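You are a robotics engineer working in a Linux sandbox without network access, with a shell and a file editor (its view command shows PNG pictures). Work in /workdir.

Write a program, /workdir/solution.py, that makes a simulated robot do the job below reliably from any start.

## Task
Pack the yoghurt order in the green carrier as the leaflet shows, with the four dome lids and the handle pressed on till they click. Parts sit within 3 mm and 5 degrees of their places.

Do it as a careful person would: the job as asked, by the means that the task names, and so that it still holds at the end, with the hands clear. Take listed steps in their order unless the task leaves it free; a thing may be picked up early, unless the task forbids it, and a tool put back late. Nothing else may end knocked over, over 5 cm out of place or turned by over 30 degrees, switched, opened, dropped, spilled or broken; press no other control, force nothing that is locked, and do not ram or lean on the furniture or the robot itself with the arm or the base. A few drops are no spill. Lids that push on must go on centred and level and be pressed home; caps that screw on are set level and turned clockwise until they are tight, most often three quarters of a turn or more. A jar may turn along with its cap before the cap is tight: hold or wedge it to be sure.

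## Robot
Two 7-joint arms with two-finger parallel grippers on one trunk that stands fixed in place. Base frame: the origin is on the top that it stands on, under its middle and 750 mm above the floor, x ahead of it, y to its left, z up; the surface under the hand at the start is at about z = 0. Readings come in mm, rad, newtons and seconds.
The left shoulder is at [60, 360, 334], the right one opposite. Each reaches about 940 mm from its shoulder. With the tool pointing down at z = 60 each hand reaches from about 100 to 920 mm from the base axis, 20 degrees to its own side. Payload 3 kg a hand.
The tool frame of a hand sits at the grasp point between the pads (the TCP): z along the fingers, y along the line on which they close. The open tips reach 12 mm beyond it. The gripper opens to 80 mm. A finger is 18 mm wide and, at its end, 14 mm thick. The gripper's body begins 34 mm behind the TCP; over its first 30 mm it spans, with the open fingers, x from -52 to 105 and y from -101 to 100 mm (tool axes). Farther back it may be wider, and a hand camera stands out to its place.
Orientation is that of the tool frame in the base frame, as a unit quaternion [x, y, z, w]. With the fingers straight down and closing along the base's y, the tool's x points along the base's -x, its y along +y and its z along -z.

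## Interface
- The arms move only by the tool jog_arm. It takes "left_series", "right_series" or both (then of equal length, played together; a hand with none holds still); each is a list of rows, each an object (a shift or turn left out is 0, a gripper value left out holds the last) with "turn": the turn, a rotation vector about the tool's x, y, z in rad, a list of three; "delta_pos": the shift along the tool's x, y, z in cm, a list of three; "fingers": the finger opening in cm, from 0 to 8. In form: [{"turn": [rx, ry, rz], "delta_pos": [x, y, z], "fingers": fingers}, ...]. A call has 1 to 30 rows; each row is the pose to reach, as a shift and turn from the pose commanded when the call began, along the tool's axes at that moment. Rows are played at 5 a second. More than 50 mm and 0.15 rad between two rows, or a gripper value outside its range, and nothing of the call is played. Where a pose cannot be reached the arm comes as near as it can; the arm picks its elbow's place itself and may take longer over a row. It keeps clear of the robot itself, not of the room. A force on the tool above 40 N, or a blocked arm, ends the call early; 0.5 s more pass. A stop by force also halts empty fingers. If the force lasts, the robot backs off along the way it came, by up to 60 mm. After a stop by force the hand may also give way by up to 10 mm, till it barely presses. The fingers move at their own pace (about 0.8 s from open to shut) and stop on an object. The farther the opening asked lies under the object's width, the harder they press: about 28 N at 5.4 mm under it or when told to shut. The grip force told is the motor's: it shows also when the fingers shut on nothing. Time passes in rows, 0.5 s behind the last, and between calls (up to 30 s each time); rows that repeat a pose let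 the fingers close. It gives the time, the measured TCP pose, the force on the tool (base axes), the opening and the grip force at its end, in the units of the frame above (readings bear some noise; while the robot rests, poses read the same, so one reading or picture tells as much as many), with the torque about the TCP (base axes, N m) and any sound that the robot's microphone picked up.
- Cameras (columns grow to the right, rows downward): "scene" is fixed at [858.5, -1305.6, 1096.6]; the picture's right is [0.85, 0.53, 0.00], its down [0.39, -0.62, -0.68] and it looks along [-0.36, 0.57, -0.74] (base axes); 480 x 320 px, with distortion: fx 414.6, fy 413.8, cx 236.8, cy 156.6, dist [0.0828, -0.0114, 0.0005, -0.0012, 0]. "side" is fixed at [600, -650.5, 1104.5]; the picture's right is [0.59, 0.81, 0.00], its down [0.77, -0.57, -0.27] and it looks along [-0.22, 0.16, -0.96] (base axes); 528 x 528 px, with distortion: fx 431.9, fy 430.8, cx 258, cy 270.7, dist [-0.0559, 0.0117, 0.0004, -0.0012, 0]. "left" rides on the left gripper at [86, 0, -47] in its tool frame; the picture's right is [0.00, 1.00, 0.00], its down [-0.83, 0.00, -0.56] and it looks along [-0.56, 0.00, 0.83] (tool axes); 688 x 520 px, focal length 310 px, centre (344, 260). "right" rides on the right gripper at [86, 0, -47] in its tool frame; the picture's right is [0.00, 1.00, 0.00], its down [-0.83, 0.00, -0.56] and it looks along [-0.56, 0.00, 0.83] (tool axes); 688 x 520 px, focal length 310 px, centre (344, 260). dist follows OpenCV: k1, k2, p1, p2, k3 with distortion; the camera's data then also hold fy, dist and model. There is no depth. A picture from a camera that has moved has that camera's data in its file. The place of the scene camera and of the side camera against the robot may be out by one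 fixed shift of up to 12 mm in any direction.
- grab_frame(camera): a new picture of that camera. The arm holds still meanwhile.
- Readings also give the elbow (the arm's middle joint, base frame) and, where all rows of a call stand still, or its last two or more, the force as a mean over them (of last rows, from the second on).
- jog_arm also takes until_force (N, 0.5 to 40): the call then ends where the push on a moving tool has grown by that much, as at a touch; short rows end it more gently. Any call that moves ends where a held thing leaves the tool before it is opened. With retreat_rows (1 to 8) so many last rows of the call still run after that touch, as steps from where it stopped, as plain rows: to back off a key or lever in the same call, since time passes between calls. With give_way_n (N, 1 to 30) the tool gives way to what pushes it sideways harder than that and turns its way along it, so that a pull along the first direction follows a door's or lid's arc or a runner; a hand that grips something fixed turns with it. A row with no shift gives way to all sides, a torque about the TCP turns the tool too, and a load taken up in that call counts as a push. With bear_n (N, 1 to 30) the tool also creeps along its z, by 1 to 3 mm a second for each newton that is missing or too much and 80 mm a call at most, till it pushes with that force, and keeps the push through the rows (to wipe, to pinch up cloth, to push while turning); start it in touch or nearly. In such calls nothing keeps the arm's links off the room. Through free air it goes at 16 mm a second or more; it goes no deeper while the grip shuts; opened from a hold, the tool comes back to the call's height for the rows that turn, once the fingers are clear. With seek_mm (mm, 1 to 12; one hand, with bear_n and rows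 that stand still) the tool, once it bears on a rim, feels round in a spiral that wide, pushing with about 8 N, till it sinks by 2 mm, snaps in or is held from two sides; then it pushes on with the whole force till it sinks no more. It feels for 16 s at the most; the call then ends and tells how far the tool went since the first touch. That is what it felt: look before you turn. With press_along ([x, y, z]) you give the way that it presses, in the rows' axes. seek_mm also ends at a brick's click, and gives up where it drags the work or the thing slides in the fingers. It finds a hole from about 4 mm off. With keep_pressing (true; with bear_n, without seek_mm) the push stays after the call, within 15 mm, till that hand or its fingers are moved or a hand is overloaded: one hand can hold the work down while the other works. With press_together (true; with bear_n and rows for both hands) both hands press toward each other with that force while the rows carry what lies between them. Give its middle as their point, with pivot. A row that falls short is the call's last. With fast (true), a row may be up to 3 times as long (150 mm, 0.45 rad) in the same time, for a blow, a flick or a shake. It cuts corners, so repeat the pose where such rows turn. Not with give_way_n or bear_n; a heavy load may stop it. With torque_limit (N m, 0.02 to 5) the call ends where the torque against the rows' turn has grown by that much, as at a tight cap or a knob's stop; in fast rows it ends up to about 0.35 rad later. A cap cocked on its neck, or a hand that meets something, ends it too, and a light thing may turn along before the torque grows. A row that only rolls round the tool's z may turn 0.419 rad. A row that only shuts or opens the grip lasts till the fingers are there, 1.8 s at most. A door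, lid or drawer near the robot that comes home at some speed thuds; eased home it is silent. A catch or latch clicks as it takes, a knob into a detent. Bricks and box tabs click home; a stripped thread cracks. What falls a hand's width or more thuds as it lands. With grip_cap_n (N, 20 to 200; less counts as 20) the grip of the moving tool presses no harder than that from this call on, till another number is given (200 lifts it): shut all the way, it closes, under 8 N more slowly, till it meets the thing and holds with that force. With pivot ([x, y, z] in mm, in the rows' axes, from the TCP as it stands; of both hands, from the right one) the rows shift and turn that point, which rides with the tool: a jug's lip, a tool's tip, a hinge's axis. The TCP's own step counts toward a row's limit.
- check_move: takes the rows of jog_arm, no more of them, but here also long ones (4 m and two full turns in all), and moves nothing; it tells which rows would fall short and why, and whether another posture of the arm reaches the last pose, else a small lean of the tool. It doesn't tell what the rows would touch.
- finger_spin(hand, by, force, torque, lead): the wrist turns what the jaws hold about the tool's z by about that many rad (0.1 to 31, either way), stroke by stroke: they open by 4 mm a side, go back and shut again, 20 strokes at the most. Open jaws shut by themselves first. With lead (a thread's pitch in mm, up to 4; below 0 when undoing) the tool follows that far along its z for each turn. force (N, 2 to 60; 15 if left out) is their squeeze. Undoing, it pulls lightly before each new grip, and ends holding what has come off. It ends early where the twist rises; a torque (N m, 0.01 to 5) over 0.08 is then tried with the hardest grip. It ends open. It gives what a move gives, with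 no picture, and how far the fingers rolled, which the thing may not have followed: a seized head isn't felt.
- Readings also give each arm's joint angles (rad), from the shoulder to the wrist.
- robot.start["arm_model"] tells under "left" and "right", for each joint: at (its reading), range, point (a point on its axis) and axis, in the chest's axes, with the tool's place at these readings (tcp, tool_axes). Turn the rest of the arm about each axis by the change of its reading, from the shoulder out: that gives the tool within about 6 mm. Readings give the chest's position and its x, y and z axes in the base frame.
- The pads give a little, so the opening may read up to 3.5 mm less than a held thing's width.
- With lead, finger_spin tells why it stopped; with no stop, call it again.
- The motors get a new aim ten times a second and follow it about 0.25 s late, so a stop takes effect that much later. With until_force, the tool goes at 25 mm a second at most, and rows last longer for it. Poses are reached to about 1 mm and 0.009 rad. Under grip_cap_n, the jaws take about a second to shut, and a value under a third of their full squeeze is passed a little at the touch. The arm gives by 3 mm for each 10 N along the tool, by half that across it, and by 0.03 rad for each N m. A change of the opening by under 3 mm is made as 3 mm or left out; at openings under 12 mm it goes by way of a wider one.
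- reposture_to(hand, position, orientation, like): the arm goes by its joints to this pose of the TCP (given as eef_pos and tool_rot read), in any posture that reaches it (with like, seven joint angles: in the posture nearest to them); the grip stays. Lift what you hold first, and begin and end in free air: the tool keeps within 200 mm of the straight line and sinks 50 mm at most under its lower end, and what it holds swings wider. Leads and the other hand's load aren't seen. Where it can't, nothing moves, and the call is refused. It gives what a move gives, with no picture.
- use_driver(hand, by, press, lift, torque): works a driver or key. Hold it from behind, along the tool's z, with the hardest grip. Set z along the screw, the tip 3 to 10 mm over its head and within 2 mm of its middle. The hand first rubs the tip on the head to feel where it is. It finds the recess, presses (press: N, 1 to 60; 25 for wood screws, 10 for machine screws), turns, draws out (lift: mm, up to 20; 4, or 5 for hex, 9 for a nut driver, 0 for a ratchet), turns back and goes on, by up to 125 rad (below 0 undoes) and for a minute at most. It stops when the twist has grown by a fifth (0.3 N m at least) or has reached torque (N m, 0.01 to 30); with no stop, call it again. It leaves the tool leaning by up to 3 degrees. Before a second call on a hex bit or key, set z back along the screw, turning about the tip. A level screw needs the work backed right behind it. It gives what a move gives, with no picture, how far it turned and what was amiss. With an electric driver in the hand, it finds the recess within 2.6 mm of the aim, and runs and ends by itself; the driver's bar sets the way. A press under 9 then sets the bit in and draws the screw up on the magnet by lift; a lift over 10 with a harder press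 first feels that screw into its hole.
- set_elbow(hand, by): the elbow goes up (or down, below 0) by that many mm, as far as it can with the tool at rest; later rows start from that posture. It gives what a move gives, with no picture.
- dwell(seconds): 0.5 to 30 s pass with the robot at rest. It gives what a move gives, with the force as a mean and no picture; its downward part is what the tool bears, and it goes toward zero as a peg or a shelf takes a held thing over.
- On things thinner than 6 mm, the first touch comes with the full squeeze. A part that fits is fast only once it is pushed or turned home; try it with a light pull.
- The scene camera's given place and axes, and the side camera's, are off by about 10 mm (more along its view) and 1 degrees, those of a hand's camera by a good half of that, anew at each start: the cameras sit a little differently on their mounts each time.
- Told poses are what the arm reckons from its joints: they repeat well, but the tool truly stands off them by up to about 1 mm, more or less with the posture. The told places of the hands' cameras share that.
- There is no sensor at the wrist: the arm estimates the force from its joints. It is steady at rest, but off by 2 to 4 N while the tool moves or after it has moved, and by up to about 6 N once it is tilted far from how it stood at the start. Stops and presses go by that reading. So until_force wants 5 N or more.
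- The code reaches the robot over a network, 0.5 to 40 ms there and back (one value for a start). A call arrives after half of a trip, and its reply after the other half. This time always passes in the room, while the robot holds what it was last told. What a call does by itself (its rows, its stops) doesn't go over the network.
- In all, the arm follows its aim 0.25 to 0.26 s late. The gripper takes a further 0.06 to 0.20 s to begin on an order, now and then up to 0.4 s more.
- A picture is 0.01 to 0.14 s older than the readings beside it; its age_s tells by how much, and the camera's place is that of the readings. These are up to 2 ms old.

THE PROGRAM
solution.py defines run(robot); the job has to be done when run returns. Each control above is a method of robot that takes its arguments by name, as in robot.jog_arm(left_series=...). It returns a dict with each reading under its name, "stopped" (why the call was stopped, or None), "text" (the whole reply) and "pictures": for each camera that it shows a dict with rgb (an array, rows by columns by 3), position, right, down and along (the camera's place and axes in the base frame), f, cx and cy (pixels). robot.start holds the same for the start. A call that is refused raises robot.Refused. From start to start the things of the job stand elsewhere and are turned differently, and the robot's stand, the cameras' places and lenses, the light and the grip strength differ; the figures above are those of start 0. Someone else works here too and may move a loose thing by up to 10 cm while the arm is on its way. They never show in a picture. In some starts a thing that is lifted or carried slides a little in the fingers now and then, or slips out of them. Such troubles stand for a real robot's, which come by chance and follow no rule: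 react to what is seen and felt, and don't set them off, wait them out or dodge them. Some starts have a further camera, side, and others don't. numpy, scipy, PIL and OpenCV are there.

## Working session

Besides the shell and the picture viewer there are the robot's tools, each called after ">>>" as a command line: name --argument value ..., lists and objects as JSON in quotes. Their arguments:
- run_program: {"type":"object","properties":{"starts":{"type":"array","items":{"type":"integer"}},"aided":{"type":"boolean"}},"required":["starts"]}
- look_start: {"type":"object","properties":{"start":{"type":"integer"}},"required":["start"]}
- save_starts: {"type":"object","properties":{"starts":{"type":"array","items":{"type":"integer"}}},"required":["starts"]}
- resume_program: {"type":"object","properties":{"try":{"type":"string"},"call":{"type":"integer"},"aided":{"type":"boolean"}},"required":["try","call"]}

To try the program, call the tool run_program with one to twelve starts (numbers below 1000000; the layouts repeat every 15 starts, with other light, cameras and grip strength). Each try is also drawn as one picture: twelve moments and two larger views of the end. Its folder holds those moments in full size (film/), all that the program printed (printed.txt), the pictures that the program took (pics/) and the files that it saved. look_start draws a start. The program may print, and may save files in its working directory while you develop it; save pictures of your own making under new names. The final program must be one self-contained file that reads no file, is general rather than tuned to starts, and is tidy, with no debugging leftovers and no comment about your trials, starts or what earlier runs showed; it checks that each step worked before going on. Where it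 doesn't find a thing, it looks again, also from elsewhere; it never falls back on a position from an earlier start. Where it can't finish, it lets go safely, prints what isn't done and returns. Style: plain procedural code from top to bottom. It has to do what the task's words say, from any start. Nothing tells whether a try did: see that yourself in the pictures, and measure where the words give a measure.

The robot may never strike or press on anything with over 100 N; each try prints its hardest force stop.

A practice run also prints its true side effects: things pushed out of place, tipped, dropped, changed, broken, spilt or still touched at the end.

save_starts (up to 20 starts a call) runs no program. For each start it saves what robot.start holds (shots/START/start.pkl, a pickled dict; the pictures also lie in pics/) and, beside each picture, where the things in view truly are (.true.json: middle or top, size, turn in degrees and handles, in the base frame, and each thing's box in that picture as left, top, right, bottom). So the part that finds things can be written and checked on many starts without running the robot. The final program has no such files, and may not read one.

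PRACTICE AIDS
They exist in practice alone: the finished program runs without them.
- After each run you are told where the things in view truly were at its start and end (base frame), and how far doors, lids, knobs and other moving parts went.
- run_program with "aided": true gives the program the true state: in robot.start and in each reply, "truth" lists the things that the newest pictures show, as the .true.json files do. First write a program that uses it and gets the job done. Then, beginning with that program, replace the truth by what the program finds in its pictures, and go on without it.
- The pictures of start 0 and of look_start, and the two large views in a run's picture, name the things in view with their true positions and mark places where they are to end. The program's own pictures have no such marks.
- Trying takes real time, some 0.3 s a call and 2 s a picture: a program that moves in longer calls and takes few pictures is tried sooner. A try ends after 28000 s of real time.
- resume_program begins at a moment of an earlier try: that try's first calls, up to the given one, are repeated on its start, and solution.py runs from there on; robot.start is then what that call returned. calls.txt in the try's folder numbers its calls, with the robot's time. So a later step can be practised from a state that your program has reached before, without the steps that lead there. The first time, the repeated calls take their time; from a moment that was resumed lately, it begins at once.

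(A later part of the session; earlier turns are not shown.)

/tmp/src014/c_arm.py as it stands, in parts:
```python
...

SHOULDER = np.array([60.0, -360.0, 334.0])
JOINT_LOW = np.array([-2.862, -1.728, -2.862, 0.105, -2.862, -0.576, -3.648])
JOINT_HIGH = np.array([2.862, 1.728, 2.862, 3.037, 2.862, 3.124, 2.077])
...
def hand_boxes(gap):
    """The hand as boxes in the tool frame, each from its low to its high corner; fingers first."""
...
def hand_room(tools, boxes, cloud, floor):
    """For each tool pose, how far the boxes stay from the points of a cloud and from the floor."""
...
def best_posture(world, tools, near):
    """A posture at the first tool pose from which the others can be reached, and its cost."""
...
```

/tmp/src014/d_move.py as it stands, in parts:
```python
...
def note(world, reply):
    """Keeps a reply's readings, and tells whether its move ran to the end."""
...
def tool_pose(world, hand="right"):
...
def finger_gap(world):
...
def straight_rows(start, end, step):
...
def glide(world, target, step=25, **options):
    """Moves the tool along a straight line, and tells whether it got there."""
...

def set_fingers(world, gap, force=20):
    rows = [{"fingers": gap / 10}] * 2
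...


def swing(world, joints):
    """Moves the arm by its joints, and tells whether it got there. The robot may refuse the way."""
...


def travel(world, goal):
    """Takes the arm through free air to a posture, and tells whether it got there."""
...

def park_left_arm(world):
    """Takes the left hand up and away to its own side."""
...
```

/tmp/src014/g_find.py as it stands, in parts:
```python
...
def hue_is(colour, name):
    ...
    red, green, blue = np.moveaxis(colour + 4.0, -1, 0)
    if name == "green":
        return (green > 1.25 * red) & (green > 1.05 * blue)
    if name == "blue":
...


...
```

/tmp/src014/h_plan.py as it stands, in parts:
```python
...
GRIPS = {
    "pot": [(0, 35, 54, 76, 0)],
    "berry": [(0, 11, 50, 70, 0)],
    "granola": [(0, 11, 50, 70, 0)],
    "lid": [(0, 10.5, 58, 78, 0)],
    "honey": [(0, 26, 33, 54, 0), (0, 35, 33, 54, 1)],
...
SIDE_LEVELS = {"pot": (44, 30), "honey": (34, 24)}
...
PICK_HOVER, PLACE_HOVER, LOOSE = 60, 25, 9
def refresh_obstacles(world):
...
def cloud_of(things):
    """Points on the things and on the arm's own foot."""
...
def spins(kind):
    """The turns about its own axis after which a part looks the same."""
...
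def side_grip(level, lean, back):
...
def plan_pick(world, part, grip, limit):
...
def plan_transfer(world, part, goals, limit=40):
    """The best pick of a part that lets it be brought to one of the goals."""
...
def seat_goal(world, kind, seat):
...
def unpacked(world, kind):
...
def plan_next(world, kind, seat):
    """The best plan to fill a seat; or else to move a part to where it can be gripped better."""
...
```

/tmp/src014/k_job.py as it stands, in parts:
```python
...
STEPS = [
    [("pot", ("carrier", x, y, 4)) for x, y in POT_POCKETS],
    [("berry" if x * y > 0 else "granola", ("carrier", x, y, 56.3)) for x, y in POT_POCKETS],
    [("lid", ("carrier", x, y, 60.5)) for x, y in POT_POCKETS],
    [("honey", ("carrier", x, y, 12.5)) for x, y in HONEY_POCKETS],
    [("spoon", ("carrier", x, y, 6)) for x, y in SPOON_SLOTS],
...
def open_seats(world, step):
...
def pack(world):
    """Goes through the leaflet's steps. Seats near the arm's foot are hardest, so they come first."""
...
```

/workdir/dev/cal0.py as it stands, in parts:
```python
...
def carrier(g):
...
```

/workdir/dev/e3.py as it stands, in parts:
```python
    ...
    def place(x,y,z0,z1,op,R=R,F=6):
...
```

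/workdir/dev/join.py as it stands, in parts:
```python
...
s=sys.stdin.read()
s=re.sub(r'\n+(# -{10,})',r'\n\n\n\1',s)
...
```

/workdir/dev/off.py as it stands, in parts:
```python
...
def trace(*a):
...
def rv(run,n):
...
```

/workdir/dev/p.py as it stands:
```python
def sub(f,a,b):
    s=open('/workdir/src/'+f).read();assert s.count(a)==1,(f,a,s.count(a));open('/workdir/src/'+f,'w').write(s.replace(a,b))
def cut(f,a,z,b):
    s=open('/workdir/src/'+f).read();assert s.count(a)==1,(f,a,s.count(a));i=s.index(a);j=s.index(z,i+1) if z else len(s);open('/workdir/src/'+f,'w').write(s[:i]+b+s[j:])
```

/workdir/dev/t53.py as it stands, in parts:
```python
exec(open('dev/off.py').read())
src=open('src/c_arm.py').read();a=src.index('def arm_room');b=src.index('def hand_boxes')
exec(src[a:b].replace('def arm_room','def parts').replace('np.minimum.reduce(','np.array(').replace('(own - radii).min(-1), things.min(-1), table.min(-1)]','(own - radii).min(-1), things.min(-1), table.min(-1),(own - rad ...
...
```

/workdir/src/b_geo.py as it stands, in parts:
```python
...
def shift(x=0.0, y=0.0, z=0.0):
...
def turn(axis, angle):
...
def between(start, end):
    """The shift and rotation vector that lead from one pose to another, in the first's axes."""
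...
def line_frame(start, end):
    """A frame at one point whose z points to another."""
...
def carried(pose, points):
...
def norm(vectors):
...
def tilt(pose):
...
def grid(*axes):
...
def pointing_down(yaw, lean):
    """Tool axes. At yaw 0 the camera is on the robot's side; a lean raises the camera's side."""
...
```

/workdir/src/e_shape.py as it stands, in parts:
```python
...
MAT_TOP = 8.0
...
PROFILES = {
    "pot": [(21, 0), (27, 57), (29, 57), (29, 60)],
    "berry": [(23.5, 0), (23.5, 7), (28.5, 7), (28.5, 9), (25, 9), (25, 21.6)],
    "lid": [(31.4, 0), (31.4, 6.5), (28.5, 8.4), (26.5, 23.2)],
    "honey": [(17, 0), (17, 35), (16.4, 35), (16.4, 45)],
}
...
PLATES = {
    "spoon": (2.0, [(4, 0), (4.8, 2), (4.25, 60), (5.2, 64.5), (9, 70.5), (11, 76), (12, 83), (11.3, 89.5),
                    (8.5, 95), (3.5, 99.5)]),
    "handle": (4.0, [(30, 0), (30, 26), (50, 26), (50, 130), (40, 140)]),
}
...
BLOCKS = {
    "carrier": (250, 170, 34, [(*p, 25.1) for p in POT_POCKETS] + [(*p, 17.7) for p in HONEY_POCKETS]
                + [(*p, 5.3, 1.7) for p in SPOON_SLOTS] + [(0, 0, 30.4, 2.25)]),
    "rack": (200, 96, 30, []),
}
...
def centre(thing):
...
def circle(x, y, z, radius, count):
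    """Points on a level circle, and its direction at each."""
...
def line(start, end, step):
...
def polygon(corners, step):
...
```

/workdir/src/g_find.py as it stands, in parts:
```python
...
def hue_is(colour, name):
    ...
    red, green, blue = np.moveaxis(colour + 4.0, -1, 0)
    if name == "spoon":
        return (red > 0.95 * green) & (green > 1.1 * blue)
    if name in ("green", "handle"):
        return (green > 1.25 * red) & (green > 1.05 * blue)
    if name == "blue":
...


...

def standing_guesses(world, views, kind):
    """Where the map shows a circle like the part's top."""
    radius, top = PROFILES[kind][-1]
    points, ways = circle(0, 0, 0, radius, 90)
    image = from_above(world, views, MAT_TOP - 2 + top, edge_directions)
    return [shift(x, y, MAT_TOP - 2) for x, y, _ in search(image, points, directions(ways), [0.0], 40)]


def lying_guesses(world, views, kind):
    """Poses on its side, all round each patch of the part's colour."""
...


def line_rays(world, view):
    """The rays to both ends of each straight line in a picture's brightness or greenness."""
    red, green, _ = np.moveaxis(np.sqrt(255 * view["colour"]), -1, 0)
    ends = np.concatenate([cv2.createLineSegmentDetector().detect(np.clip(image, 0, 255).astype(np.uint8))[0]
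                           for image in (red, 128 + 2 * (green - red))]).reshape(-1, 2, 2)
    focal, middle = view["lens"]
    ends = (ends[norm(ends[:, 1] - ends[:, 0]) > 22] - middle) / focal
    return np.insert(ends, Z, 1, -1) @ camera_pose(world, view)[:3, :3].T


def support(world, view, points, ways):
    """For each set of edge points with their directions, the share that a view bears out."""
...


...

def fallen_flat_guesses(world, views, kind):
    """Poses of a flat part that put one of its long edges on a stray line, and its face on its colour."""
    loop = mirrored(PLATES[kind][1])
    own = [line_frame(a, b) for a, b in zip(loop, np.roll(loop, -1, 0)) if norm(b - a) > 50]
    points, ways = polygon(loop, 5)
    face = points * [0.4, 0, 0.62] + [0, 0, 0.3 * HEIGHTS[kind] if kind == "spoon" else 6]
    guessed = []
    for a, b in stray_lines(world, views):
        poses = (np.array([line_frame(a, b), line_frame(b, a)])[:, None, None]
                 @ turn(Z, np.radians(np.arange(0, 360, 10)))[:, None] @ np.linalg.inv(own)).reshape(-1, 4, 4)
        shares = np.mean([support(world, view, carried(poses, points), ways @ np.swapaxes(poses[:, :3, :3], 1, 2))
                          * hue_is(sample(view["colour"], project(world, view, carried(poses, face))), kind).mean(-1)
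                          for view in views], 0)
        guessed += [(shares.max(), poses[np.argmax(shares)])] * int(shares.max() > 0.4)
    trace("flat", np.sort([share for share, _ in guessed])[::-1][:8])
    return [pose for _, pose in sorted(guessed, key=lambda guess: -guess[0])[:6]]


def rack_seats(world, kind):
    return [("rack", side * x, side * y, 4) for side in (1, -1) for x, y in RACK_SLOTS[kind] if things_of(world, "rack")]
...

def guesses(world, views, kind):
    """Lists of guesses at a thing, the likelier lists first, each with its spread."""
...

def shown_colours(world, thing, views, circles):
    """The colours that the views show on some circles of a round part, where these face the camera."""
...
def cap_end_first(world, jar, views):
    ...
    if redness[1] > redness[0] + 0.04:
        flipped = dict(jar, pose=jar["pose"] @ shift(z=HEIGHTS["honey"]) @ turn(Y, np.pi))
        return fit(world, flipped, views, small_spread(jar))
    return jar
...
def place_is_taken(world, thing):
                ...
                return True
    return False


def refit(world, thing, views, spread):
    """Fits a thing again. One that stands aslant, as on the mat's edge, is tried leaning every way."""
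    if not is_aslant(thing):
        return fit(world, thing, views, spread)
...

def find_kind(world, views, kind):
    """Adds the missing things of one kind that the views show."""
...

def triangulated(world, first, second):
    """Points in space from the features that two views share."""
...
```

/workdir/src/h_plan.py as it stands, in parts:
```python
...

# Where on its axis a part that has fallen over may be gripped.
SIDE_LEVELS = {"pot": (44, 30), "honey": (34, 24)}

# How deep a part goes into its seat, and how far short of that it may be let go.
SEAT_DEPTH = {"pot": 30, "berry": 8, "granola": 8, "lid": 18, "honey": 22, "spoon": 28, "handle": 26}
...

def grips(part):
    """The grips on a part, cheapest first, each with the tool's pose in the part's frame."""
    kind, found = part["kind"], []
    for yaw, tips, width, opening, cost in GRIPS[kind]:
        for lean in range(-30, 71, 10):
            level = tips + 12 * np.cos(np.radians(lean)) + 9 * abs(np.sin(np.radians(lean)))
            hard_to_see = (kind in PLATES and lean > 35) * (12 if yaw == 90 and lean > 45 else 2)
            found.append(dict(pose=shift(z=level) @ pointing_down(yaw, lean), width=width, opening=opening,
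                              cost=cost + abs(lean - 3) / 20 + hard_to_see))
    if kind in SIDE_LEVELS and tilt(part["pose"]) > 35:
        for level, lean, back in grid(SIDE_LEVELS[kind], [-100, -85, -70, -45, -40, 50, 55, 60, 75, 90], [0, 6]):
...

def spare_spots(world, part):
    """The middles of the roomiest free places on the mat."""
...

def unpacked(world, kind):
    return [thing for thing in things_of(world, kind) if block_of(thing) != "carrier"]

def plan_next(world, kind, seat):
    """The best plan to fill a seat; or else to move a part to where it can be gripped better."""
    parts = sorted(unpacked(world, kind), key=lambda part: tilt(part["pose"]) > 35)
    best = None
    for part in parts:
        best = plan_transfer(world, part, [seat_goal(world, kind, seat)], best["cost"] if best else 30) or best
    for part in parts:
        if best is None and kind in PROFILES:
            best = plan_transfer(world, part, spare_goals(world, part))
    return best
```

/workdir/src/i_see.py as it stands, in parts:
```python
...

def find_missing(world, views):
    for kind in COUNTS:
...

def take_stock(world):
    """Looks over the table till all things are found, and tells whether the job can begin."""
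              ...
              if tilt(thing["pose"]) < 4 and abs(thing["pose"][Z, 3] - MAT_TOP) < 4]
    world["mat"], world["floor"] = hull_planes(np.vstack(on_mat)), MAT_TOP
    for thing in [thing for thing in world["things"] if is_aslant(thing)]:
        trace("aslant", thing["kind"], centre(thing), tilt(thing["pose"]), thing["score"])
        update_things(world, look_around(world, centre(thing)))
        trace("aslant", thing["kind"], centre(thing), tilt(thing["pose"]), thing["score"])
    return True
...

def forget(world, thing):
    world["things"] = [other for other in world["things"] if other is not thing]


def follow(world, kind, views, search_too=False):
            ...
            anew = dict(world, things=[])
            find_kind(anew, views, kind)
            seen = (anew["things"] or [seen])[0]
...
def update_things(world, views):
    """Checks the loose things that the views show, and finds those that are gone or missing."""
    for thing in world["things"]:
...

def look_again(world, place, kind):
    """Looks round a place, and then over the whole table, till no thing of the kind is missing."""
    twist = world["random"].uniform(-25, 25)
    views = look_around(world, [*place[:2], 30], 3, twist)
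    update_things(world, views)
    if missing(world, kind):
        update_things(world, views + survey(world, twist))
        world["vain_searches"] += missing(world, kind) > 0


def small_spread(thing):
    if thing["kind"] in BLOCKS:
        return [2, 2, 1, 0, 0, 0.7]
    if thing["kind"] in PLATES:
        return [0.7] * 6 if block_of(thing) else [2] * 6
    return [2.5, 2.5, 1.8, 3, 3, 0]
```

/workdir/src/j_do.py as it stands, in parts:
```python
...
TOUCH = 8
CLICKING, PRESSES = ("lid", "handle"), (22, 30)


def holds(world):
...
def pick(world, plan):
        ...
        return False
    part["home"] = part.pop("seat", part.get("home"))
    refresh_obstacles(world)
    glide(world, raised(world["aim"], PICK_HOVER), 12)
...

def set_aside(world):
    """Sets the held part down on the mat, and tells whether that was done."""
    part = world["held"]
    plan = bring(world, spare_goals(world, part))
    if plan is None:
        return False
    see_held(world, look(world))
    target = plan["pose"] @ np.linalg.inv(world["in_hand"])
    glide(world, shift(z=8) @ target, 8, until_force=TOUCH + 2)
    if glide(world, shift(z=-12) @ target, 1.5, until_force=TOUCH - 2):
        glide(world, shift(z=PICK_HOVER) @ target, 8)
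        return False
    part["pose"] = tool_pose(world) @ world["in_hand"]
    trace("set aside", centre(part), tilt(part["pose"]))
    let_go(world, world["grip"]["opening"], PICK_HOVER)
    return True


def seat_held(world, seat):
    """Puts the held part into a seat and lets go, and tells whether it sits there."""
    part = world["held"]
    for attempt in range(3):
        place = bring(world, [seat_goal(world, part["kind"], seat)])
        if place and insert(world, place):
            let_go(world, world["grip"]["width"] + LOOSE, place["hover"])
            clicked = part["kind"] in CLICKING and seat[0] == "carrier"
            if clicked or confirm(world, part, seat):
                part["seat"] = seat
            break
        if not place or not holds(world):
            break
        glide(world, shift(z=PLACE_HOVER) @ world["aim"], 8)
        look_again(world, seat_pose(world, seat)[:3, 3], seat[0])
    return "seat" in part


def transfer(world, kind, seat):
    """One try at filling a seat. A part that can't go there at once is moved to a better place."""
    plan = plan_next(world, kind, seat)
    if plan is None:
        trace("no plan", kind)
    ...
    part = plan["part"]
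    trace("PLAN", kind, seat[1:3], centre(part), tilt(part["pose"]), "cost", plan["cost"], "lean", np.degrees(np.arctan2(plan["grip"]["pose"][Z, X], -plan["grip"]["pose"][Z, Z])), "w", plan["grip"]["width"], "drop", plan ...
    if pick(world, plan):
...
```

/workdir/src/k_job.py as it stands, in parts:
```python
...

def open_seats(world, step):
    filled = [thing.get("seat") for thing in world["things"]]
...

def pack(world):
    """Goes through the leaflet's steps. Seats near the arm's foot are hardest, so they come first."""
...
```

View /workdir/pics/m.png

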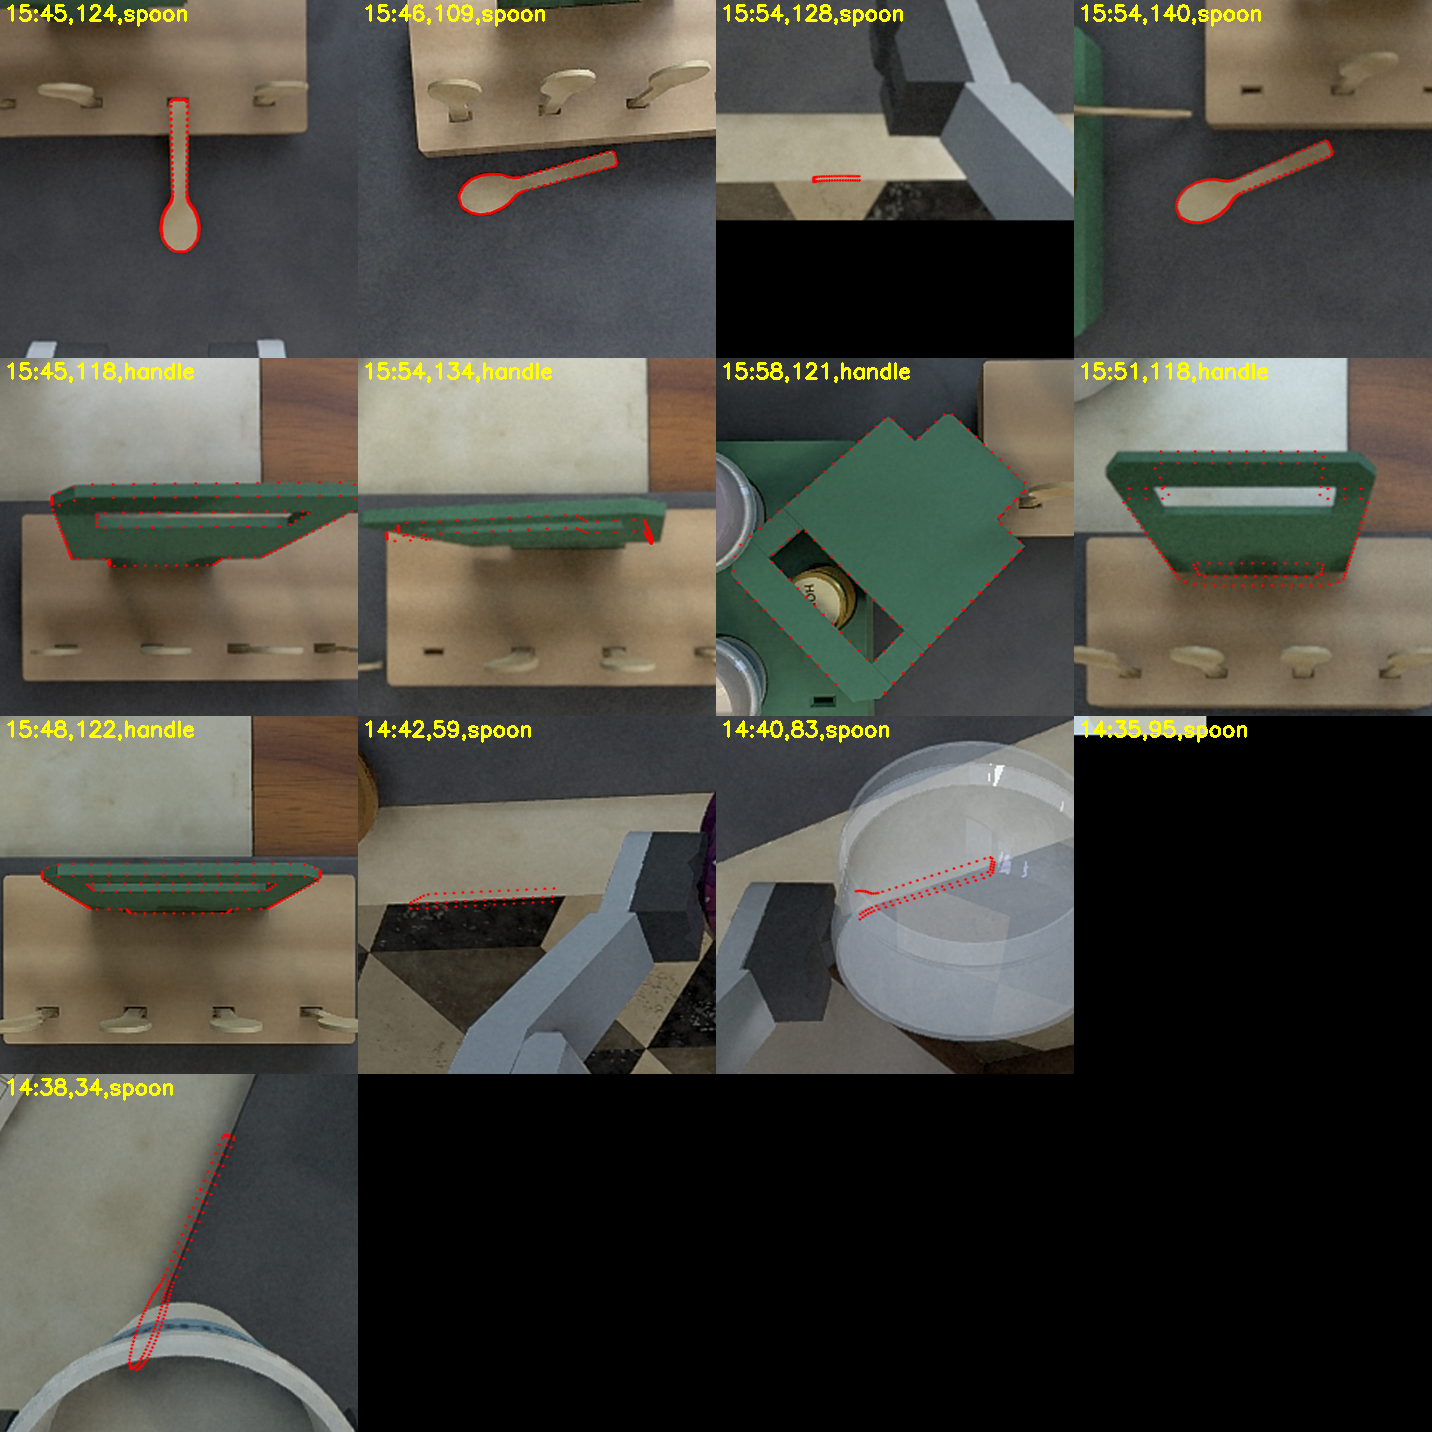

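```bash
cd /workdir; cat > /tmp/e.py <<'EOF'
exec(open('/workdir/dev/p.py').read())
cut('g_find.py','def line_rays(','def support(','''def line_rays(world, view):
    """The rays to both ends of each straight line in a picture."""
    grey = np.sqrt(255 * view["colour"].mean(-1)).astype(np.uint8)
    ends = cv2.createLineSegmentDetector().detect(grey)[0].reshape(-1, 2, 2)
    focal, middle = view["lens"]
    ends = (ends[norm(ends[:, 1] - ends[:, 0]) > 22] - middle) / focal
    return np.insert(ends, Z, 1, -1) @ camera_pose(world, view)[:3, :3].T


''')
cut('g_find.py','def fallen_flat_guesses(','def rack_seats(','''def fallen_flat_guesses(world, views, kind):
    """Poses of a flat part that put one of its long edges on a stray line."""
    loop = mirrored(PLATES[kind][1])
    own = [line_frame(a, b) for a, b in zip(loop, np.roll(loop, -1, 0)) if norm(b - a) > 50]
    points, ways = polygon(loop, 5 if kind == "handle" else 2.5)
    guessed = []
    for a, b in stray_lines(world, views):
        poses = (np.array([line_frame(a, b), line_frame(b, a)])[:, None, None]
                 @ turn(Z, np.radians(np.arange(0, 360, 10)))[:, None] @ np.linalg.inv(own)).reshape(-1, 4, 4)
        turned_ways = ways @ np.swapaxes(poses[:, :3, :3], 1, 2)
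        shares = sum(support(world, view, carried(poses, points), turned_ways) for view in views)
        guessed.append((shares.max(), poses[np.argmax(shares)]))
    return [pose for _, pose in sorted(guessed, key=lambda guess: -guess[0])[:15]]


''')
sub('g_find.py','''    if name == "spoon":
        return (red > 0.95 * green) & (green > 1.1 * blue)
    if name in ("green", "handle"):
''','''    if name == "green":
''')
sub('g_find.py','''def standing_guesses(world, views, kind):
    """Where the map shows a circle like the part's top."""
    radius, top = PROFILES[kind][-1]
    points, ways = circle(0, 0, 0, radius, 90)
    image = from_above(world, views, MAT_TOP - 2 + top, edge_directions)
    return [shift(x, y, MAT_TOP - 2) for x, y, _ in search(image, points, directions(ways), [0.0], 40)]
''','''def standing_guesses(world, views, kind, level=MAT_TOP - 2, count=40):
    """Where the map shows a circle like the top of a part that stands at a level."""
    radius, top = PROFILES[kind][-1]
    points, ways = circle(0, 0, 0, radius, 90)
    image = from_above(world, views, level + top, edge_directions)
    return [shift(x, y, level) for x, y, _ in search(image, points, directions(ways), [0.0], count)]
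''')
EOF
python3 /tmp/e.py
cat > dev/t59.py <<'EOF'
exec(open('dev/off.py').read())
w,_,_=rv('15:46',100);refresh_obstacles(w);w['reading']['right_finger_gap']=55
for x in (400,450,500,550):
  for y in (-150,-75,0):
    for z in (280,350):
        H=shift(x,y,z)@turn(X,-np.pi/2)@turn(Z,np.pi/2);o=[]
        for lean in (-30,0,30):
            T=H@turn(X,np.pi)@pointing_down(0,lean);q,c=best_posture(w,T[None],[0,0,0,2,0,1,0]);o.append(c)
            if lean==0: q0=q
        print(x,y,z,np.array(o),q0)
EOF
OMP_NUM_THREADS=1 python3 dev/t59.py
```

```text
400 -150 280 [1.7  3.14 2.  ] [ 1.3  -0.42 -1.28  2.77  1.41  1.2   0.51]
400 -150 350 [1.66 2.22 3.21] [ 0.97 -0.55 -0.9   2.79  1.39  1.16  0.72]
400 -75 280 [1.93 2.96 2.38] [ 1.76 -0.99 -1.47  2.73  1.37  0.56  0.47]
400 -75 350 [1.71 2.44 8.4 ] [ 1.12 -0.44 -0.81  2.74  1.66  1.11  0.64]
400 0 280 [1.97 2.85 2.53] [-1.08  0.89  1.61  2.6   1.69  0.57  0.26]
400 0 350 [1.68 2.88 8.57] [ 1.96 -1.   -1.3   2.6   1.64  0.39  0.43]
450 -150 280 [1.57 2.26 2.23] [ 1.6  -1.04 -1.56  2.68  0.95  0.66  0.77]
450 -150 350 [1.3  2.17 2.5 ] [ 1.48 -1.04 -1.34  2.68  0.97  0.67  0.94]
450 -75 280 [1.47 2.44 2.81] [-1.29  1.07  1.59  2.61  1.19  0.51  0.6 ]
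450 -75 350 [1.48 2.45 2.55] [ 1.75 -1.03 -1.34  2.62  1.21  0.51  0.77]
450 0 280 [1.47 2.63 8.34] [-1.01  1.03  1.55  2.48  1.49  0.47  0.39]
450 0 350 [1.66 2.77 2.66] [-1.13  0.93  1.75  2.49  1.5   0.48  0.56]
500 -150 280 [1.4  2.15 2.21] [-1.41  1.04  1.51  2.52  0.92  0.7   0.81]
500 -150 350 [1.31 2.16 2.43] [ 1.63 -1.04 -1.44  2.53  0.9   0.68  0.98]
500 -75 280 [1.38 2.29 2.31] [-1.19  1.06  1.52  2.47  1.1   0.56  0.68]
500 -75 350 [1.48 2.39 3.39] [-1.29  1.04  1.7   2.48  1.08  0.53  0.85]
500 0 280 [1.35 2.45 8.32] [-0.94  1.01  1.48  2.35  1.36  0.52  0.51]
500 0 350 [1.6  2.47 2.56] [-1.03  1.08  1.67  2.38  1.23  0.38  0.72]
550 -150 280 [1.35 2.   2.11] [-1.3   1.09  1.45  2.37  0.82  0.71  0.89]
550 -150 350 [1.37 2.11 2.31] [-1.38  1.04  1.61  2.37  0.84  0.72  1.02]
550 -75 280 [1.32 1.98 2.26] [-0.1   0.26  0.29  2.28  1.68  1.41  0.6 ]
550 -75 350 [1.44 2.2  2.42] [-1.18  1.05  1.61  2.33  0.97  0.57  0.94]
550 0 280 [1.24 2.26 8.28] [-0.87  1.04  1.41  2.22  1.22  0.54  0.64]
550 0 350 [1.45 2.26 8.36] [-0.95  1.09  1.59  2.24  1.07  0.43  0.85]
```

```bash
cd /workdir; cat > /tmp/e.py <<'EOF'
exec(open('/workdir/dev/p.py').read())
cut('g_find.py','def standing_guesses(','def lying_guesses(','''def flipped(kind):
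    """Turns a part upside down where it stands."""
    return shift(z=HEIGHTS[kind]) @ turn(Y, np.pi)


def standing_guesses(world, views, kind, level, count, upside_down=False):
    """Where the map shows a circle like the upper end of a part that stands at a level."""
    points, ways = circle(0, 0, 0, PROFILES[kind][0 if upside_down else -1][0], 90)
    image = from_above(world, views, level + HEIGHTS[kind], edge_directions)
    return [shift(x, y, level) @ (flipped(kind) if upside_down else np.eye(4))
            for x, y, _ in search(image, points, directions(ways), [0.0], count)]


''')
cut('g_find.py','def guesses(','def shown_colours(','''def usual_guesses(world, views, kind):
    """Guesses at a thing where such things stand, each with its spread and the score that it needs."""
    least = LEAST_SCORE[kind]
    if kind in BLOCKS:
        poses = (carrier_guesses if kind == "carrier" else rack_guesses)(world, views)
        return [dict(kind=kind, pose=pose, spread=[6, 6, 2, 0, 0, 2], least=least) for pose in poses]
    if kind in PLATES:
        return [dict(kind=kind, pose=seat_pose(world, seat), seat=seat, spread=[1.5] * 6, least=least)
                for seat in rack_seats(world, kind)]
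    return [dict(kind=kind, pose=pose, spread=[4, 4, 3, 9, 9, 0], least=least)
            for pose in standing_guesses(world, views, kind, MAT_TOP - 2, 40)]


def toppled_guesses(world, views, kind):
    poses = lying_guesses(world, views, kind) if kind in ("pot", "honey") else []
    return [dict(kind=kind, pose=pose, spread=[5, 5, 6, 11, 11, 0], least=LEAST_SCORE[kind]) for pose in poses]


def dropped_guesses(world, views, kind):
    """Guesses at a part that may have landed any way, on the mat or on the carrier."""
    guessed = usual_guesses(world, views, kind) + toppled_guesses(world, views, kind)
    if kind in PLATES:
        raised_seats = [shift(z=z) @ thing["pose"] for thing in guessed for z in (13, 26)]
        guessed += [dict(kind=kind, pose=pose, spread=[3, 3, 4, 4, 4, 10], least=0.55)
                    for pose in raised_seats + fallen_flat_guesses(world, views, kind)]
    elif kind in PROFILES:
        guessed += [dict(kind=kind, pose=pose, spread=[4, 4, 4, 10, 10, 0], least=1.25 * LEAST_SCORE[kind])
                    for level in (MAT_TOP - 2, 42, 68) for upside_down in (False, True)
                    for pose in standing_guesses(world, views, kind, level, 12, upside_down)]
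    return guessed


''')
sub('g_find.py','''        flipped = dict(jar, pose=jar["pose"] @ shift(z=HEIGHTS["honey"]) @ turn(Y, np.pi))
        return fit(world, flipped, views, small_spread(jar))''','''        return fit(world, dict(jar, pose=jar["pose"] @ flipped("honey")), views, small_spread(jar))''')
cut('g_find.py','def find_kind(','def triangulated(','''def find_kind(world, views, kind, guesses):
    """Adds the missing things of one kind that the views show near the guesses."""
    found = []
    for thing in guesses(world, views, kind) if missing(world, kind) else []:
        near = views_of(world, views, centre(thing))
        if len(near) > 1 and not place_is_taken(world, thing) and colour_share(world, thing, near) > 0.12:
            thing = fit(world, thing, near, thing["spread"])
            if thing["score"] > 0.6 * thing["least"]:
                thing = refit(world, thing, near, np.multiply(thing["spread"], 0.6))
                found += [thing] * int(thing["score"] > thing["least"] and colour_share(world, thing, near) > 0.2)
    trace("cands", kind, [(round(t["score"], 2), *centre(t).round().astype(int).tolist(), int(tilt(t["pose"]))) for t in sorted(found, key=lambda thing: -thing["score"])[:8]]) if found else 0
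    for thing in sorted(found, key=lambda thing: -thing["score"] - 0.1 * ("seat" in thing)):
        if missing(world, kind) and not place_is_taken(world, thing):
            near = views_of(world, views, centre(thing))
            world["things"].append(cap_end_first(world, thing, near) if kind == "honey" else thing)


''')
cut('i_see.py','def find_missing(','def take_stock(','''def find_missing(world, views, guessers=(usual_guesses, toppled_guesses)):
    if missing(world, "leaflet"):
        find_leaflet(world, views)
    for kind in LEAST_SCORE:
        for guesses in guessers:
            find_kind(world, views, kind, guesses)
    refresh_obstacles(world)


''')
sub('i_see.py','''            find_kind(anew, views, kind)''','''            find_kind(anew, views, kind, usual_guesses)''')
sub('i_see.py','''    """Checks the loose things that the views show, and finds those that are gone or missing."""''','''    """Checks the loose things that the views show, and forgets those that are gone."""''')
sub('i_see.py','''            forget(world, thing)
    find_missing(world, views)
''','''            forget(world, thing)
    refresh_obstacles(world)
''')
sub('i_see.py','''        update_things(world, look_around(world, centre(thing)))
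''','''        views = look_around(world, centre(thing))
        update_things(world, views)
        find_missing(world, views)
''')
sub('i_see.py','''    world["mat"], world["floor"] = hull_planes(np.vstack(on_mat)), MAT_TOP
''','''    world["mat"], world["floor"] = hull_planes(np.vstack(on_mat)), MAT_TOP
    world["slots"] = [(thing["kind"], thing["seat"]) for thing in world["things"] if block_of(thing)]
''')
cut('i_see.py','def look_again(','def small_spread(','''def look_again(world, place, kind):
    """Looks round a place, and then over the whole table, till no thing of the kind is missing."""
    twist = world["random"].uniform(-25, 25)
    views = look_around(world, [*place[:2], 30], 3, twist)
    update_things(world, views)
    if missing(world, kind):
        views += look_around(world, [*place[:2], 30], 2, twist + 40)
    find_missing(world, views, [dropped_guesses])
    if missing(world, kind):
        views += survey(world, twist)
        update_things(world, views)
        find_missing(world, views, [dropped_guesses])
        world["vain_searches"] += missing(world, kind) > 0


''')

# ---- grips
sub('h_plan.py','''def grips(part):
    """The grips on a part, cheapest first, each with the tool's pose in the part's frame."""
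    kind, found = part["kind"], []
    for yaw, tips, width, opening, cost in GRIPS[kind]:
        for lean in range(-30, 71, 10):
            level = tips + 12 * np.cos(np.radians(lean)) + 9 * abs(np.sin(np.radians(lean)))
            hard_to_see = (kind in PLATES and lean > 35) * (12 if yaw == 90 and lean > 45 else 2)
            found.append(dict(pose=shift(z=level) @ pointing_down(yaw, lean), width=width, opening=opening,
                              cost=cost + abs(lean - 3) / 20 + hard_to_see))
''','''def top_grip(tips, yaw, lean):
    return shift(z=tips + 12 * np.cos(np.radians(lean)) + 9 * abs(np.sin(np.radians(lean)))) @ pointing_down(yaw, lean)


def pinch_grip(lean):
    """Takes a lying spoon by the edges of its bowl, with the lowest corner of each fingertip."""
    side, corner = np.sign(lean), 9 * np.sign(90 - abs(lean))
    return shift(0, 3 * side, 83) @ pointing_down(90, lean) @ shift(-side * corner, 0, -12)


def is_upside_down(part):
    return part["kind"] in PROFILES and tilt(part["pose"]) > 140


def grips(part):
    """The grips on a part, cheapest first, each with the tool's pose in the part's frame."""
    kind, found = part["kind"], []
    if is_upside_down(part):
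        depth, width, opening = FOOT_GRIPS[kind]
        return [dict(pose=turn(X, np.pi) @ top_grip(-depth, 0, lean), width=width, opening=opening, cost=abs(lean) / 20)
                for lean in (0, 10, -10, 20, -20, 30)]
    for yaw, tips, width, opening, cost in GRIPS[kind]:
        for lean in range(-30, 71, 10):
            hard_to_see = (kind in PLATES and lean > 35) * (12 if yaw == 90 and lean > 45 else 2)
            found.append(dict(pose=top_grip(tips, yaw, lean), width=width, opening=opening,
                              cost=cost + abs(lean - 3) / 20 + hard_to_see))
    if kind == "spoon" and tilt(part["pose"]) > 35:
        found += [dict(found[0], pose=pinch_grip(lean), opening=32, cost=abs(lean) / 10 + 6 * (lean > 0), feels=True)
                  for lean in (-30, -40, -50, -60, -75, -90, 65, 75, 90)]
''')
sub('h_plan.py','''# Where on its axis''','''# For a part that is upside down: how far past its foot the fingertips end, its width there, and the opening.
FOOT_GRIPS = {"pot": (22, 46, 70), "berry": (14, 57, 76), "granola": (14, 57, 76), "lid": (13, 62, 80), "honey": (18, 34, 54)}

# Where on its axis''')
cut('h_plan.py','def spare_spots(','def unpacked(','''def open_seats(world, seats):
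    filled = [thing.get("seat") for thing in world["things"]]
    return [(kind, seat) for kind, seat in seats if seat not in filled]


def spare_spots(world, part, shoulder):
    """The middles of the roomiest free places on the mat that are handy for an arm."""
    others = cKDTree(cloud_of([thing for thing in world["things"] if thing is not part])[:, :2])
    spots = grid(MAP_X[::8], MAP_Y[::8])
    spots = spots[(spots @ world["mat"][:, :2].T + world["mat"][:, 2]).max(1) < -25]
    room = others.query(spots)[0]
    worth = np.minimum(room, 130) - np.abs(norm(spots - shoulder[:2]) - 480) / 4
    chosen = []
    for i in np.argsort(-worth):
        if room[i] > 50 and all(norm(spots[i] - other) > 70 for other in chosen):
            chosen.append(spots[i])
    return chosen


def spare_goals(world, part):
    """Goals where a part can be left to be taken again: in the rack, on its foot, or else lying with its top to the arm."""
    kind = part["kind"]
    goals = [seat_goal(world, kind, seat) for other, seat in open_seats(world, world["slots"]) if other == kind]
    for spot in spare_spots(world, part, SHOULDER)[:3]:
        if kind in PROFILES:
            goals.append(dict(poses=shift(*spot, MAT_TOP) @ spins(kind), cost=0))
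        if kind in LYING:
            inward = np.arctan2(SHOULDER[Y] - spot[Y], SHOULDER[X] - spot[X])
            lying = turn(Y, np.radians(LYING[kind])) @ turn(Z, np.pi / 2 * (kind == "spoon")) @ shift(z=-HEIGHTS[kind] / 2)
            level = MAT_TOP - carried(lying, SURFACES[kind])[:, Z].min()
            poses = shift(*spot, level) @ turn(Z, inward + np.radians([0, 30, -30, 60, -60])) @ lying
            righting = dict(pose=pinch_grip(-40) if kind == "spoon" else side_grip(SIDE_LEVELS[kind][0], 60, 6),
                            opening=GRIPS[kind][0][3])
            goals += [dict(poses=pose @ turn(Z, [0, np.pi]), cost=15) for pose in poses
                      if plan_pick(world, dict(part, pose=pose), righting, 6)]
    return goals


''')
sub('h_plan.py','''SIDE_LEVELS = {"pot": (44, 30), "honey": (34, 24)}
''','''SIDE_LEVELS = {"pot": (44, 30), "honey": (34, 24)}
LYING = {"pot": 84, "honey": 90, "spoon": 90}  # the tilt at which a part lies
''')
cut('h_plan.py','def plan_next(',None,'''def plan_next(world, kind, seat):
    """The best plan to fill a seat; or else to move a part to where it can be gripped better, or to turn it over."""
    parts = sorted(unpacked(world, kind), key=lambda part: tilt(part["pose"]) > 35)
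    best = None
    for part in parts:
        if not is_upside_down(part):
            best = plan_transfer(world, part, [seat_goal(world, kind, seat)], best["cost"] if best else 30) or best
    for part in parts:
        if best is None and is_upside_down(part):
            picks = [plan_pick(world, part, grip, 30) for grip in grips(part)]
            best = min(filter(None, picks), key=lambda pick: pick["cost"] + pick["grip"]["cost"], default=None)
        elif best is None and not block_of(part):
            best = plan_transfer(world, part, spare_goals(world, part))
    return best
''')
cut('k_job.py','def open_seats(','def pack(','')

# ---- moves
cut('d_move.py','def set_fingers(','def swing(','''def set_fingers(world, gap, hand="right"):
    note(world, world["robot"].jog_arm(**{hand + "_series": [{"fingers": gap / 10}] * 2}, grip_cap_n=20))


''')
cut('d_move.py','def park_left_arm(',None,'''def glide_left(world, target, step=40, **options):
    """Moves the left tool along a straight line, and tells whether it got there."""
    note(world, world["robot"].jog_arm(left_series=straight_rows(tool_pose(world, "left"), target, step), **options))
    shift_off, turn_off = between(tool_pose(world, "left"), target)
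    trace("left", shift_off, turn_off * 57, np.array(world["reading"]["left_joint angles"]))
    return norm(shift_off) < 4 and norm(turn_off) < 0.05


def park_left_arm(world):
    """Takes the left hand up and away to its own side."""
    glide_left(world, shift(z=350 - tool_pose(world, "left")[Z, 3]) @ tool_pose(world, "left"))
    glide_left(world, shift(500, 350, 350) @ pointing_down(0, 0))
    return tool_pose(world, "left")[Y, 3] > 250


''')

sub('j_do.py','''            return False
    set_fingers(world, 0)
''','''            return False
    if "feels" in grip:
        glide(world, shift(z=-9) @ target, 1, until_force=TOUCH - 2)
        trace("felt", tool_pose(world)[Z, 3] - target[Z, 3], world["reading"]["right_contact_force"])
    set_fingers(world, 0)
''')
sub('j_do.py','''    part["home"] = part.pop("seat", part.get("home"))
''','''    part.pop("seat", None)
''')
cut('j_do.py','def set_aside(','def seat_held(','''def set_aside(world):
    """Sets the held part down on the mat or in the rack, if it can."""
    part = world["held"]
    plan = bring(world, spare_goals(world, part))
    if plan and block_of(plan["goal"]):
        seat_held(world, plan["goal"]["seat"])
    elif plan:
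        see_held(world, look(world))
        target = plan["pose"] @ np.linalg.inv(world["in_hand"])
        glide(world, shift(z=8) @ target, 8, until_force=TOUCH + 2)
        if glide(world, shift(z=-12) @ target, 1.5, until_force=TOUCH - 2):
            glide(world, shift(z=PICK_HOVER) @ target, 8)
        else:
            part["pose"] = tool_pose(world) @ world["in_hand"]
            trace("set aside", centre(part), tilt(part["pose"]))
            let_go(world, world["grip"]["opening"], PICK_HOVER)


def turn_over(world):
    """Hands a part that is held by its foot to the left hand, which stands it upright on the mat."""
    part = world["held"]
    _, tips, width, opening, _ = GRIPS[part["kind"]][0]
    grip = top_grip(tips, 0, 0)
    tools = [shift(*spot, MAT_TOP) @ turn(Z, yaw) @ grip for spot in spare_spots(world, part, LEFT_SHOULDER)
             for yaw in (0, -0.5, 0.5, -1) if norm(spot - LEFT_SHOULDER[:2]) < 750]
    tools = [tool for tool in tools if hand_room(tool, hand_boxes(opening), world["cloud"], 0) > 12]
    joints, _ = best_posture(world, HANDOVER[None] @ np.linalg.inv(world["in_hand"]), world["reading"]["right_joint angles"])
    trace("turn over", len(tools), joints)
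    if not tools or joints is None or not travel(world, joints) or not holds(world):
        return
    see_held(world, look(world))
    taking = part["pose"] @ turn(Z, -np.pi / 2) @ grip
    set_fingers(world, opening, "left")
    if glide_left(world, taking @ shift(z=-70)) and glide_left(world, taking, 6, until_force=TOUCH + 2):
        set_fingers(world, 0, "left")
        trace("left grip", world["reading"]["left_finger_gap"], finger_gap(world))
        if world["reading"]["left_finger_gap"] > 0.7 * width:
            set_fingers(world, world["grip"]["opening"])
            world["held"] = None
        else:
            set_fingers(world, opening, "left")
    glide_left(world, taking @ shift(z=-170), 20)
    if world["held"] is None:
        part["pose"] = tools[0] @ np.linalg.inv(grip)
        look_at(world, (400, -750, 20), 375, 0, 30)
        glide_left(world, shift(z=220) @ tools[0], 25)
        glide_left(world, shift(z=15) @ tools[0], 20, until_force=TOUCH + 4)
        glide_left(world, shift(z=-12) @ tools[0], 1.5, until_force=TOUCH - 2)
        set_fingers(world, opening, "left")
    park_left_arm(world)


''')
sub('j_do.py','''CLICKING, PRESSES = ("lid", "handle"), (22, 30)
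''','''CLICKING, PRESSES = ("lid", "handle"), (22, 30)
HANDOVER = shift(540, -75, 300) @ turn(X, -np.pi / 2) @ turn(Z, np.pi / 2)  # a part's pose between the two hands
''')
sub('c_arm.py','''SHOULDER = np.array([60.0, -360.0, 334.0])
''','''SHOULDER, LEFT_SHOULDER = np.array([[60.0, -360.0, 334.0], [60.0, 360.0, 334.0]])
''')
cut('j_do.py','''    trace("PLAN"''','''        for attempt in range(3):
            if holds(world):''','''    trace("PLAN", kind, seat[1:3], centre(part), tilt(part["pose"]), "cost", plan["cost"], "lean", np.degrees(np.arctan2(plan["grip"]["pose"][Z, X], -plan["grip"]["pose"][Z, Z])), "w", plan["grip"]["width"], "feels" * ("feels" in plan["grip"]), "drop", plan.get("place", {}).get("drop"), "place" in plan and plan["place"]["goal"].get("seat") == seat)
    if pick(world, plan):
        if "place" not in plan:
            turn_over(world)
        elif plan["place"]["goal"].get("seat") == seat and seat_held(world, seat):
            return
''')
EOF
python3 /tmp/e.py; sh dev/build.sh
cat > dev/t60.py <<'EOF'
exec(open('dev/off.py').read())
VERB=True
for a in sys.argv[1:]:
    run,n,kind=a.split(',');n=int(n);w,_,T=rv(run,n+2);V=[rv(run,n+i)[1] for i in range(3)];refresh_obstacles(w);t0=time.time()
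    w.setdefault('slots',[(t['kind'],t['seat']) for t in rv(run,25)[0]['things'] if block_of(t)=='rack'])
    n0=len(w['things']);find_kind(w,V,kind,dropped_guesses);refresh_obstacles(w);new=w['things'][n0:]
    print(a,[(centre(t),int(tilt(t['pose'])),round(t['score'],2),t.get('seat')) for t in new],'%.0f s'%(time.time()-t0))
    for t in new:
      if 'seat' in t: continue
      for clear in (0,1):
        if clear:
            if kind!='spoon': continue
            w['things']=[o for o in w['things'] if o is t or o['kind']!='spoon'];refresh_obstacles(w)
        step=[s for s in STEPS if s[0][0]==kind][0];o=[]
        for k,seat in open_seats(w,step)+[(kind,None)]:
            p=plan_transfer(w,t,[seat_goal(w,kind,seat)] if seat else spare_goals(w,t))
            if p:
                z=p['grip']['pose'][:3,2];o.append('%.0f l%.0f%s d%d %s'%(p['cost'],np.degrees(np.arctan2(-z[1]-z[0],-z[2])),'F'*('feels' in p['grip']),p['place']['drop'],block_of(p['place']['goal'])))
            else: o.append('-')
        print('    ',clear,o,'%.0f s'%(time.time()-t0))
EOF
OMP_NUM_THREADS=1 python3 dev/t60.py 15:45,124,spoon 15:46,109,spoon 15:54,128,spoon 15:54,140,spoon 15:45,118,handle 15:54,134,handle 15:58,121,handle 15:48,122,handle | sed 's/np.float..//g' | cut -c1-200
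```

```text
    cands spoon [((0.72), 366, -184, 26, 110), ((0.72), 366, -184, 26, 110), ((0.72), 366, -184, 26, 110), ((0.57), 596, -135, 14, 91), ((0.4), 320, -135, 63, 0), ((0.38), 321, -284, 63, 1)]
15:45,124,spoon [(array([ 365.88, -183.77,   25.96]), 110, (0.72), None), (array([ 596.46, -135.38,   13.77]), 91, (0.57), None), (array([ 319.97, -135.05,   62.58]), 0, (0.4), ('rack', 75, -30, 4))] 
     0 ['-', '-', '-', '-', '10 l-60F d16 rack'] 6 s
     1 ['-', '-', '-', '-', '10 l-60F d16 rack'] 7 s
     0 ['-', '-', '-', '-', '-'] 7 s
     1 ['-', '-', '-', '-', '-'] 7 s
    cands spoon [((0.82), 329, -253, 11, 89), ((0.82), 329, -253, 11, 89), ((0.63), 610, -225, -1, 89), ((0.6), 540, -292, 5, 86), ((0.58), 532, -120, 0, 92), ((0.57), 614, -349, -4, 90), ((0.57), 540
15:46,109,spoon [(array([ 329.35, -253.12,   11.01]), 89, (0.82), None), (array([ 609.5 , -224.77,   -0.86]), 89, (0.63), None)] 5 s
     0 ['-', '-', '-', '-', '-'] 5 s
     1 ['-', '-', '-', '-', '-'] 6 s
     0 ['-', '-', '-', '-', '-'] 6 s
     1 ['-', '-', '-', '-', '-'] 6 s
    cands spoon [((0.31), 270, -185, 60, 1)]
15:54,128,spoon [(array([ 269.84, -184.62,   59.59]), 1, (0.31), ('rack', -25, -30, 4))] 5 s
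    cands spoon [((0.73), 319, -234, 12, 91), ((0.73), 319, -234, 12, 90), ((0.29), 270, -186, 62, 0)]
15:54,140,spoon [(array([ 319.01, -234.49,   11.72]), 91, (0.73), None), (array([ 270.08, -186.46,   62.11]), 0, (0.29), ('rack', -25, -30, 4))] 6 s
     0 ['-', '-', '-', '-', '-'] 6 s
     1 ['-', '-', '-', '-', '38 l-90F d0 None'] 7 s
    cands handle [((0.57), 271, -229, 108, 0), ((0.57), 271, -229, 108, 0), ((0.57), 271, -229, 108, 0)]
15:45,118,handle [(array([ 271.09, -229.28,  107.69]), 0, (0.57), None)] 6 s
     0 ['6 l50 d0 carrier', '6 l50 d0 rack'] 6 s
15:54,134,handle [] 3 s
    cands handle [((0.71), 285, -313, 56, 76), ((0.71), 285, -313, 56, 76)]
15:58,121,handle [(array([ 285.48, -312.53,   56.23]), 76, (0.71), None)] 5 s
     0 ['-', '-'] 5 s
    cands handle [((0.64), 207, -157, 82, 0), ((0.64), 208, -157, 82, 0)]
15:48,122,handle [(array([ 207.48, -157.43,   82.08]), 0, (0.64), ('rack', 0, 30, 4))] 3 s
```

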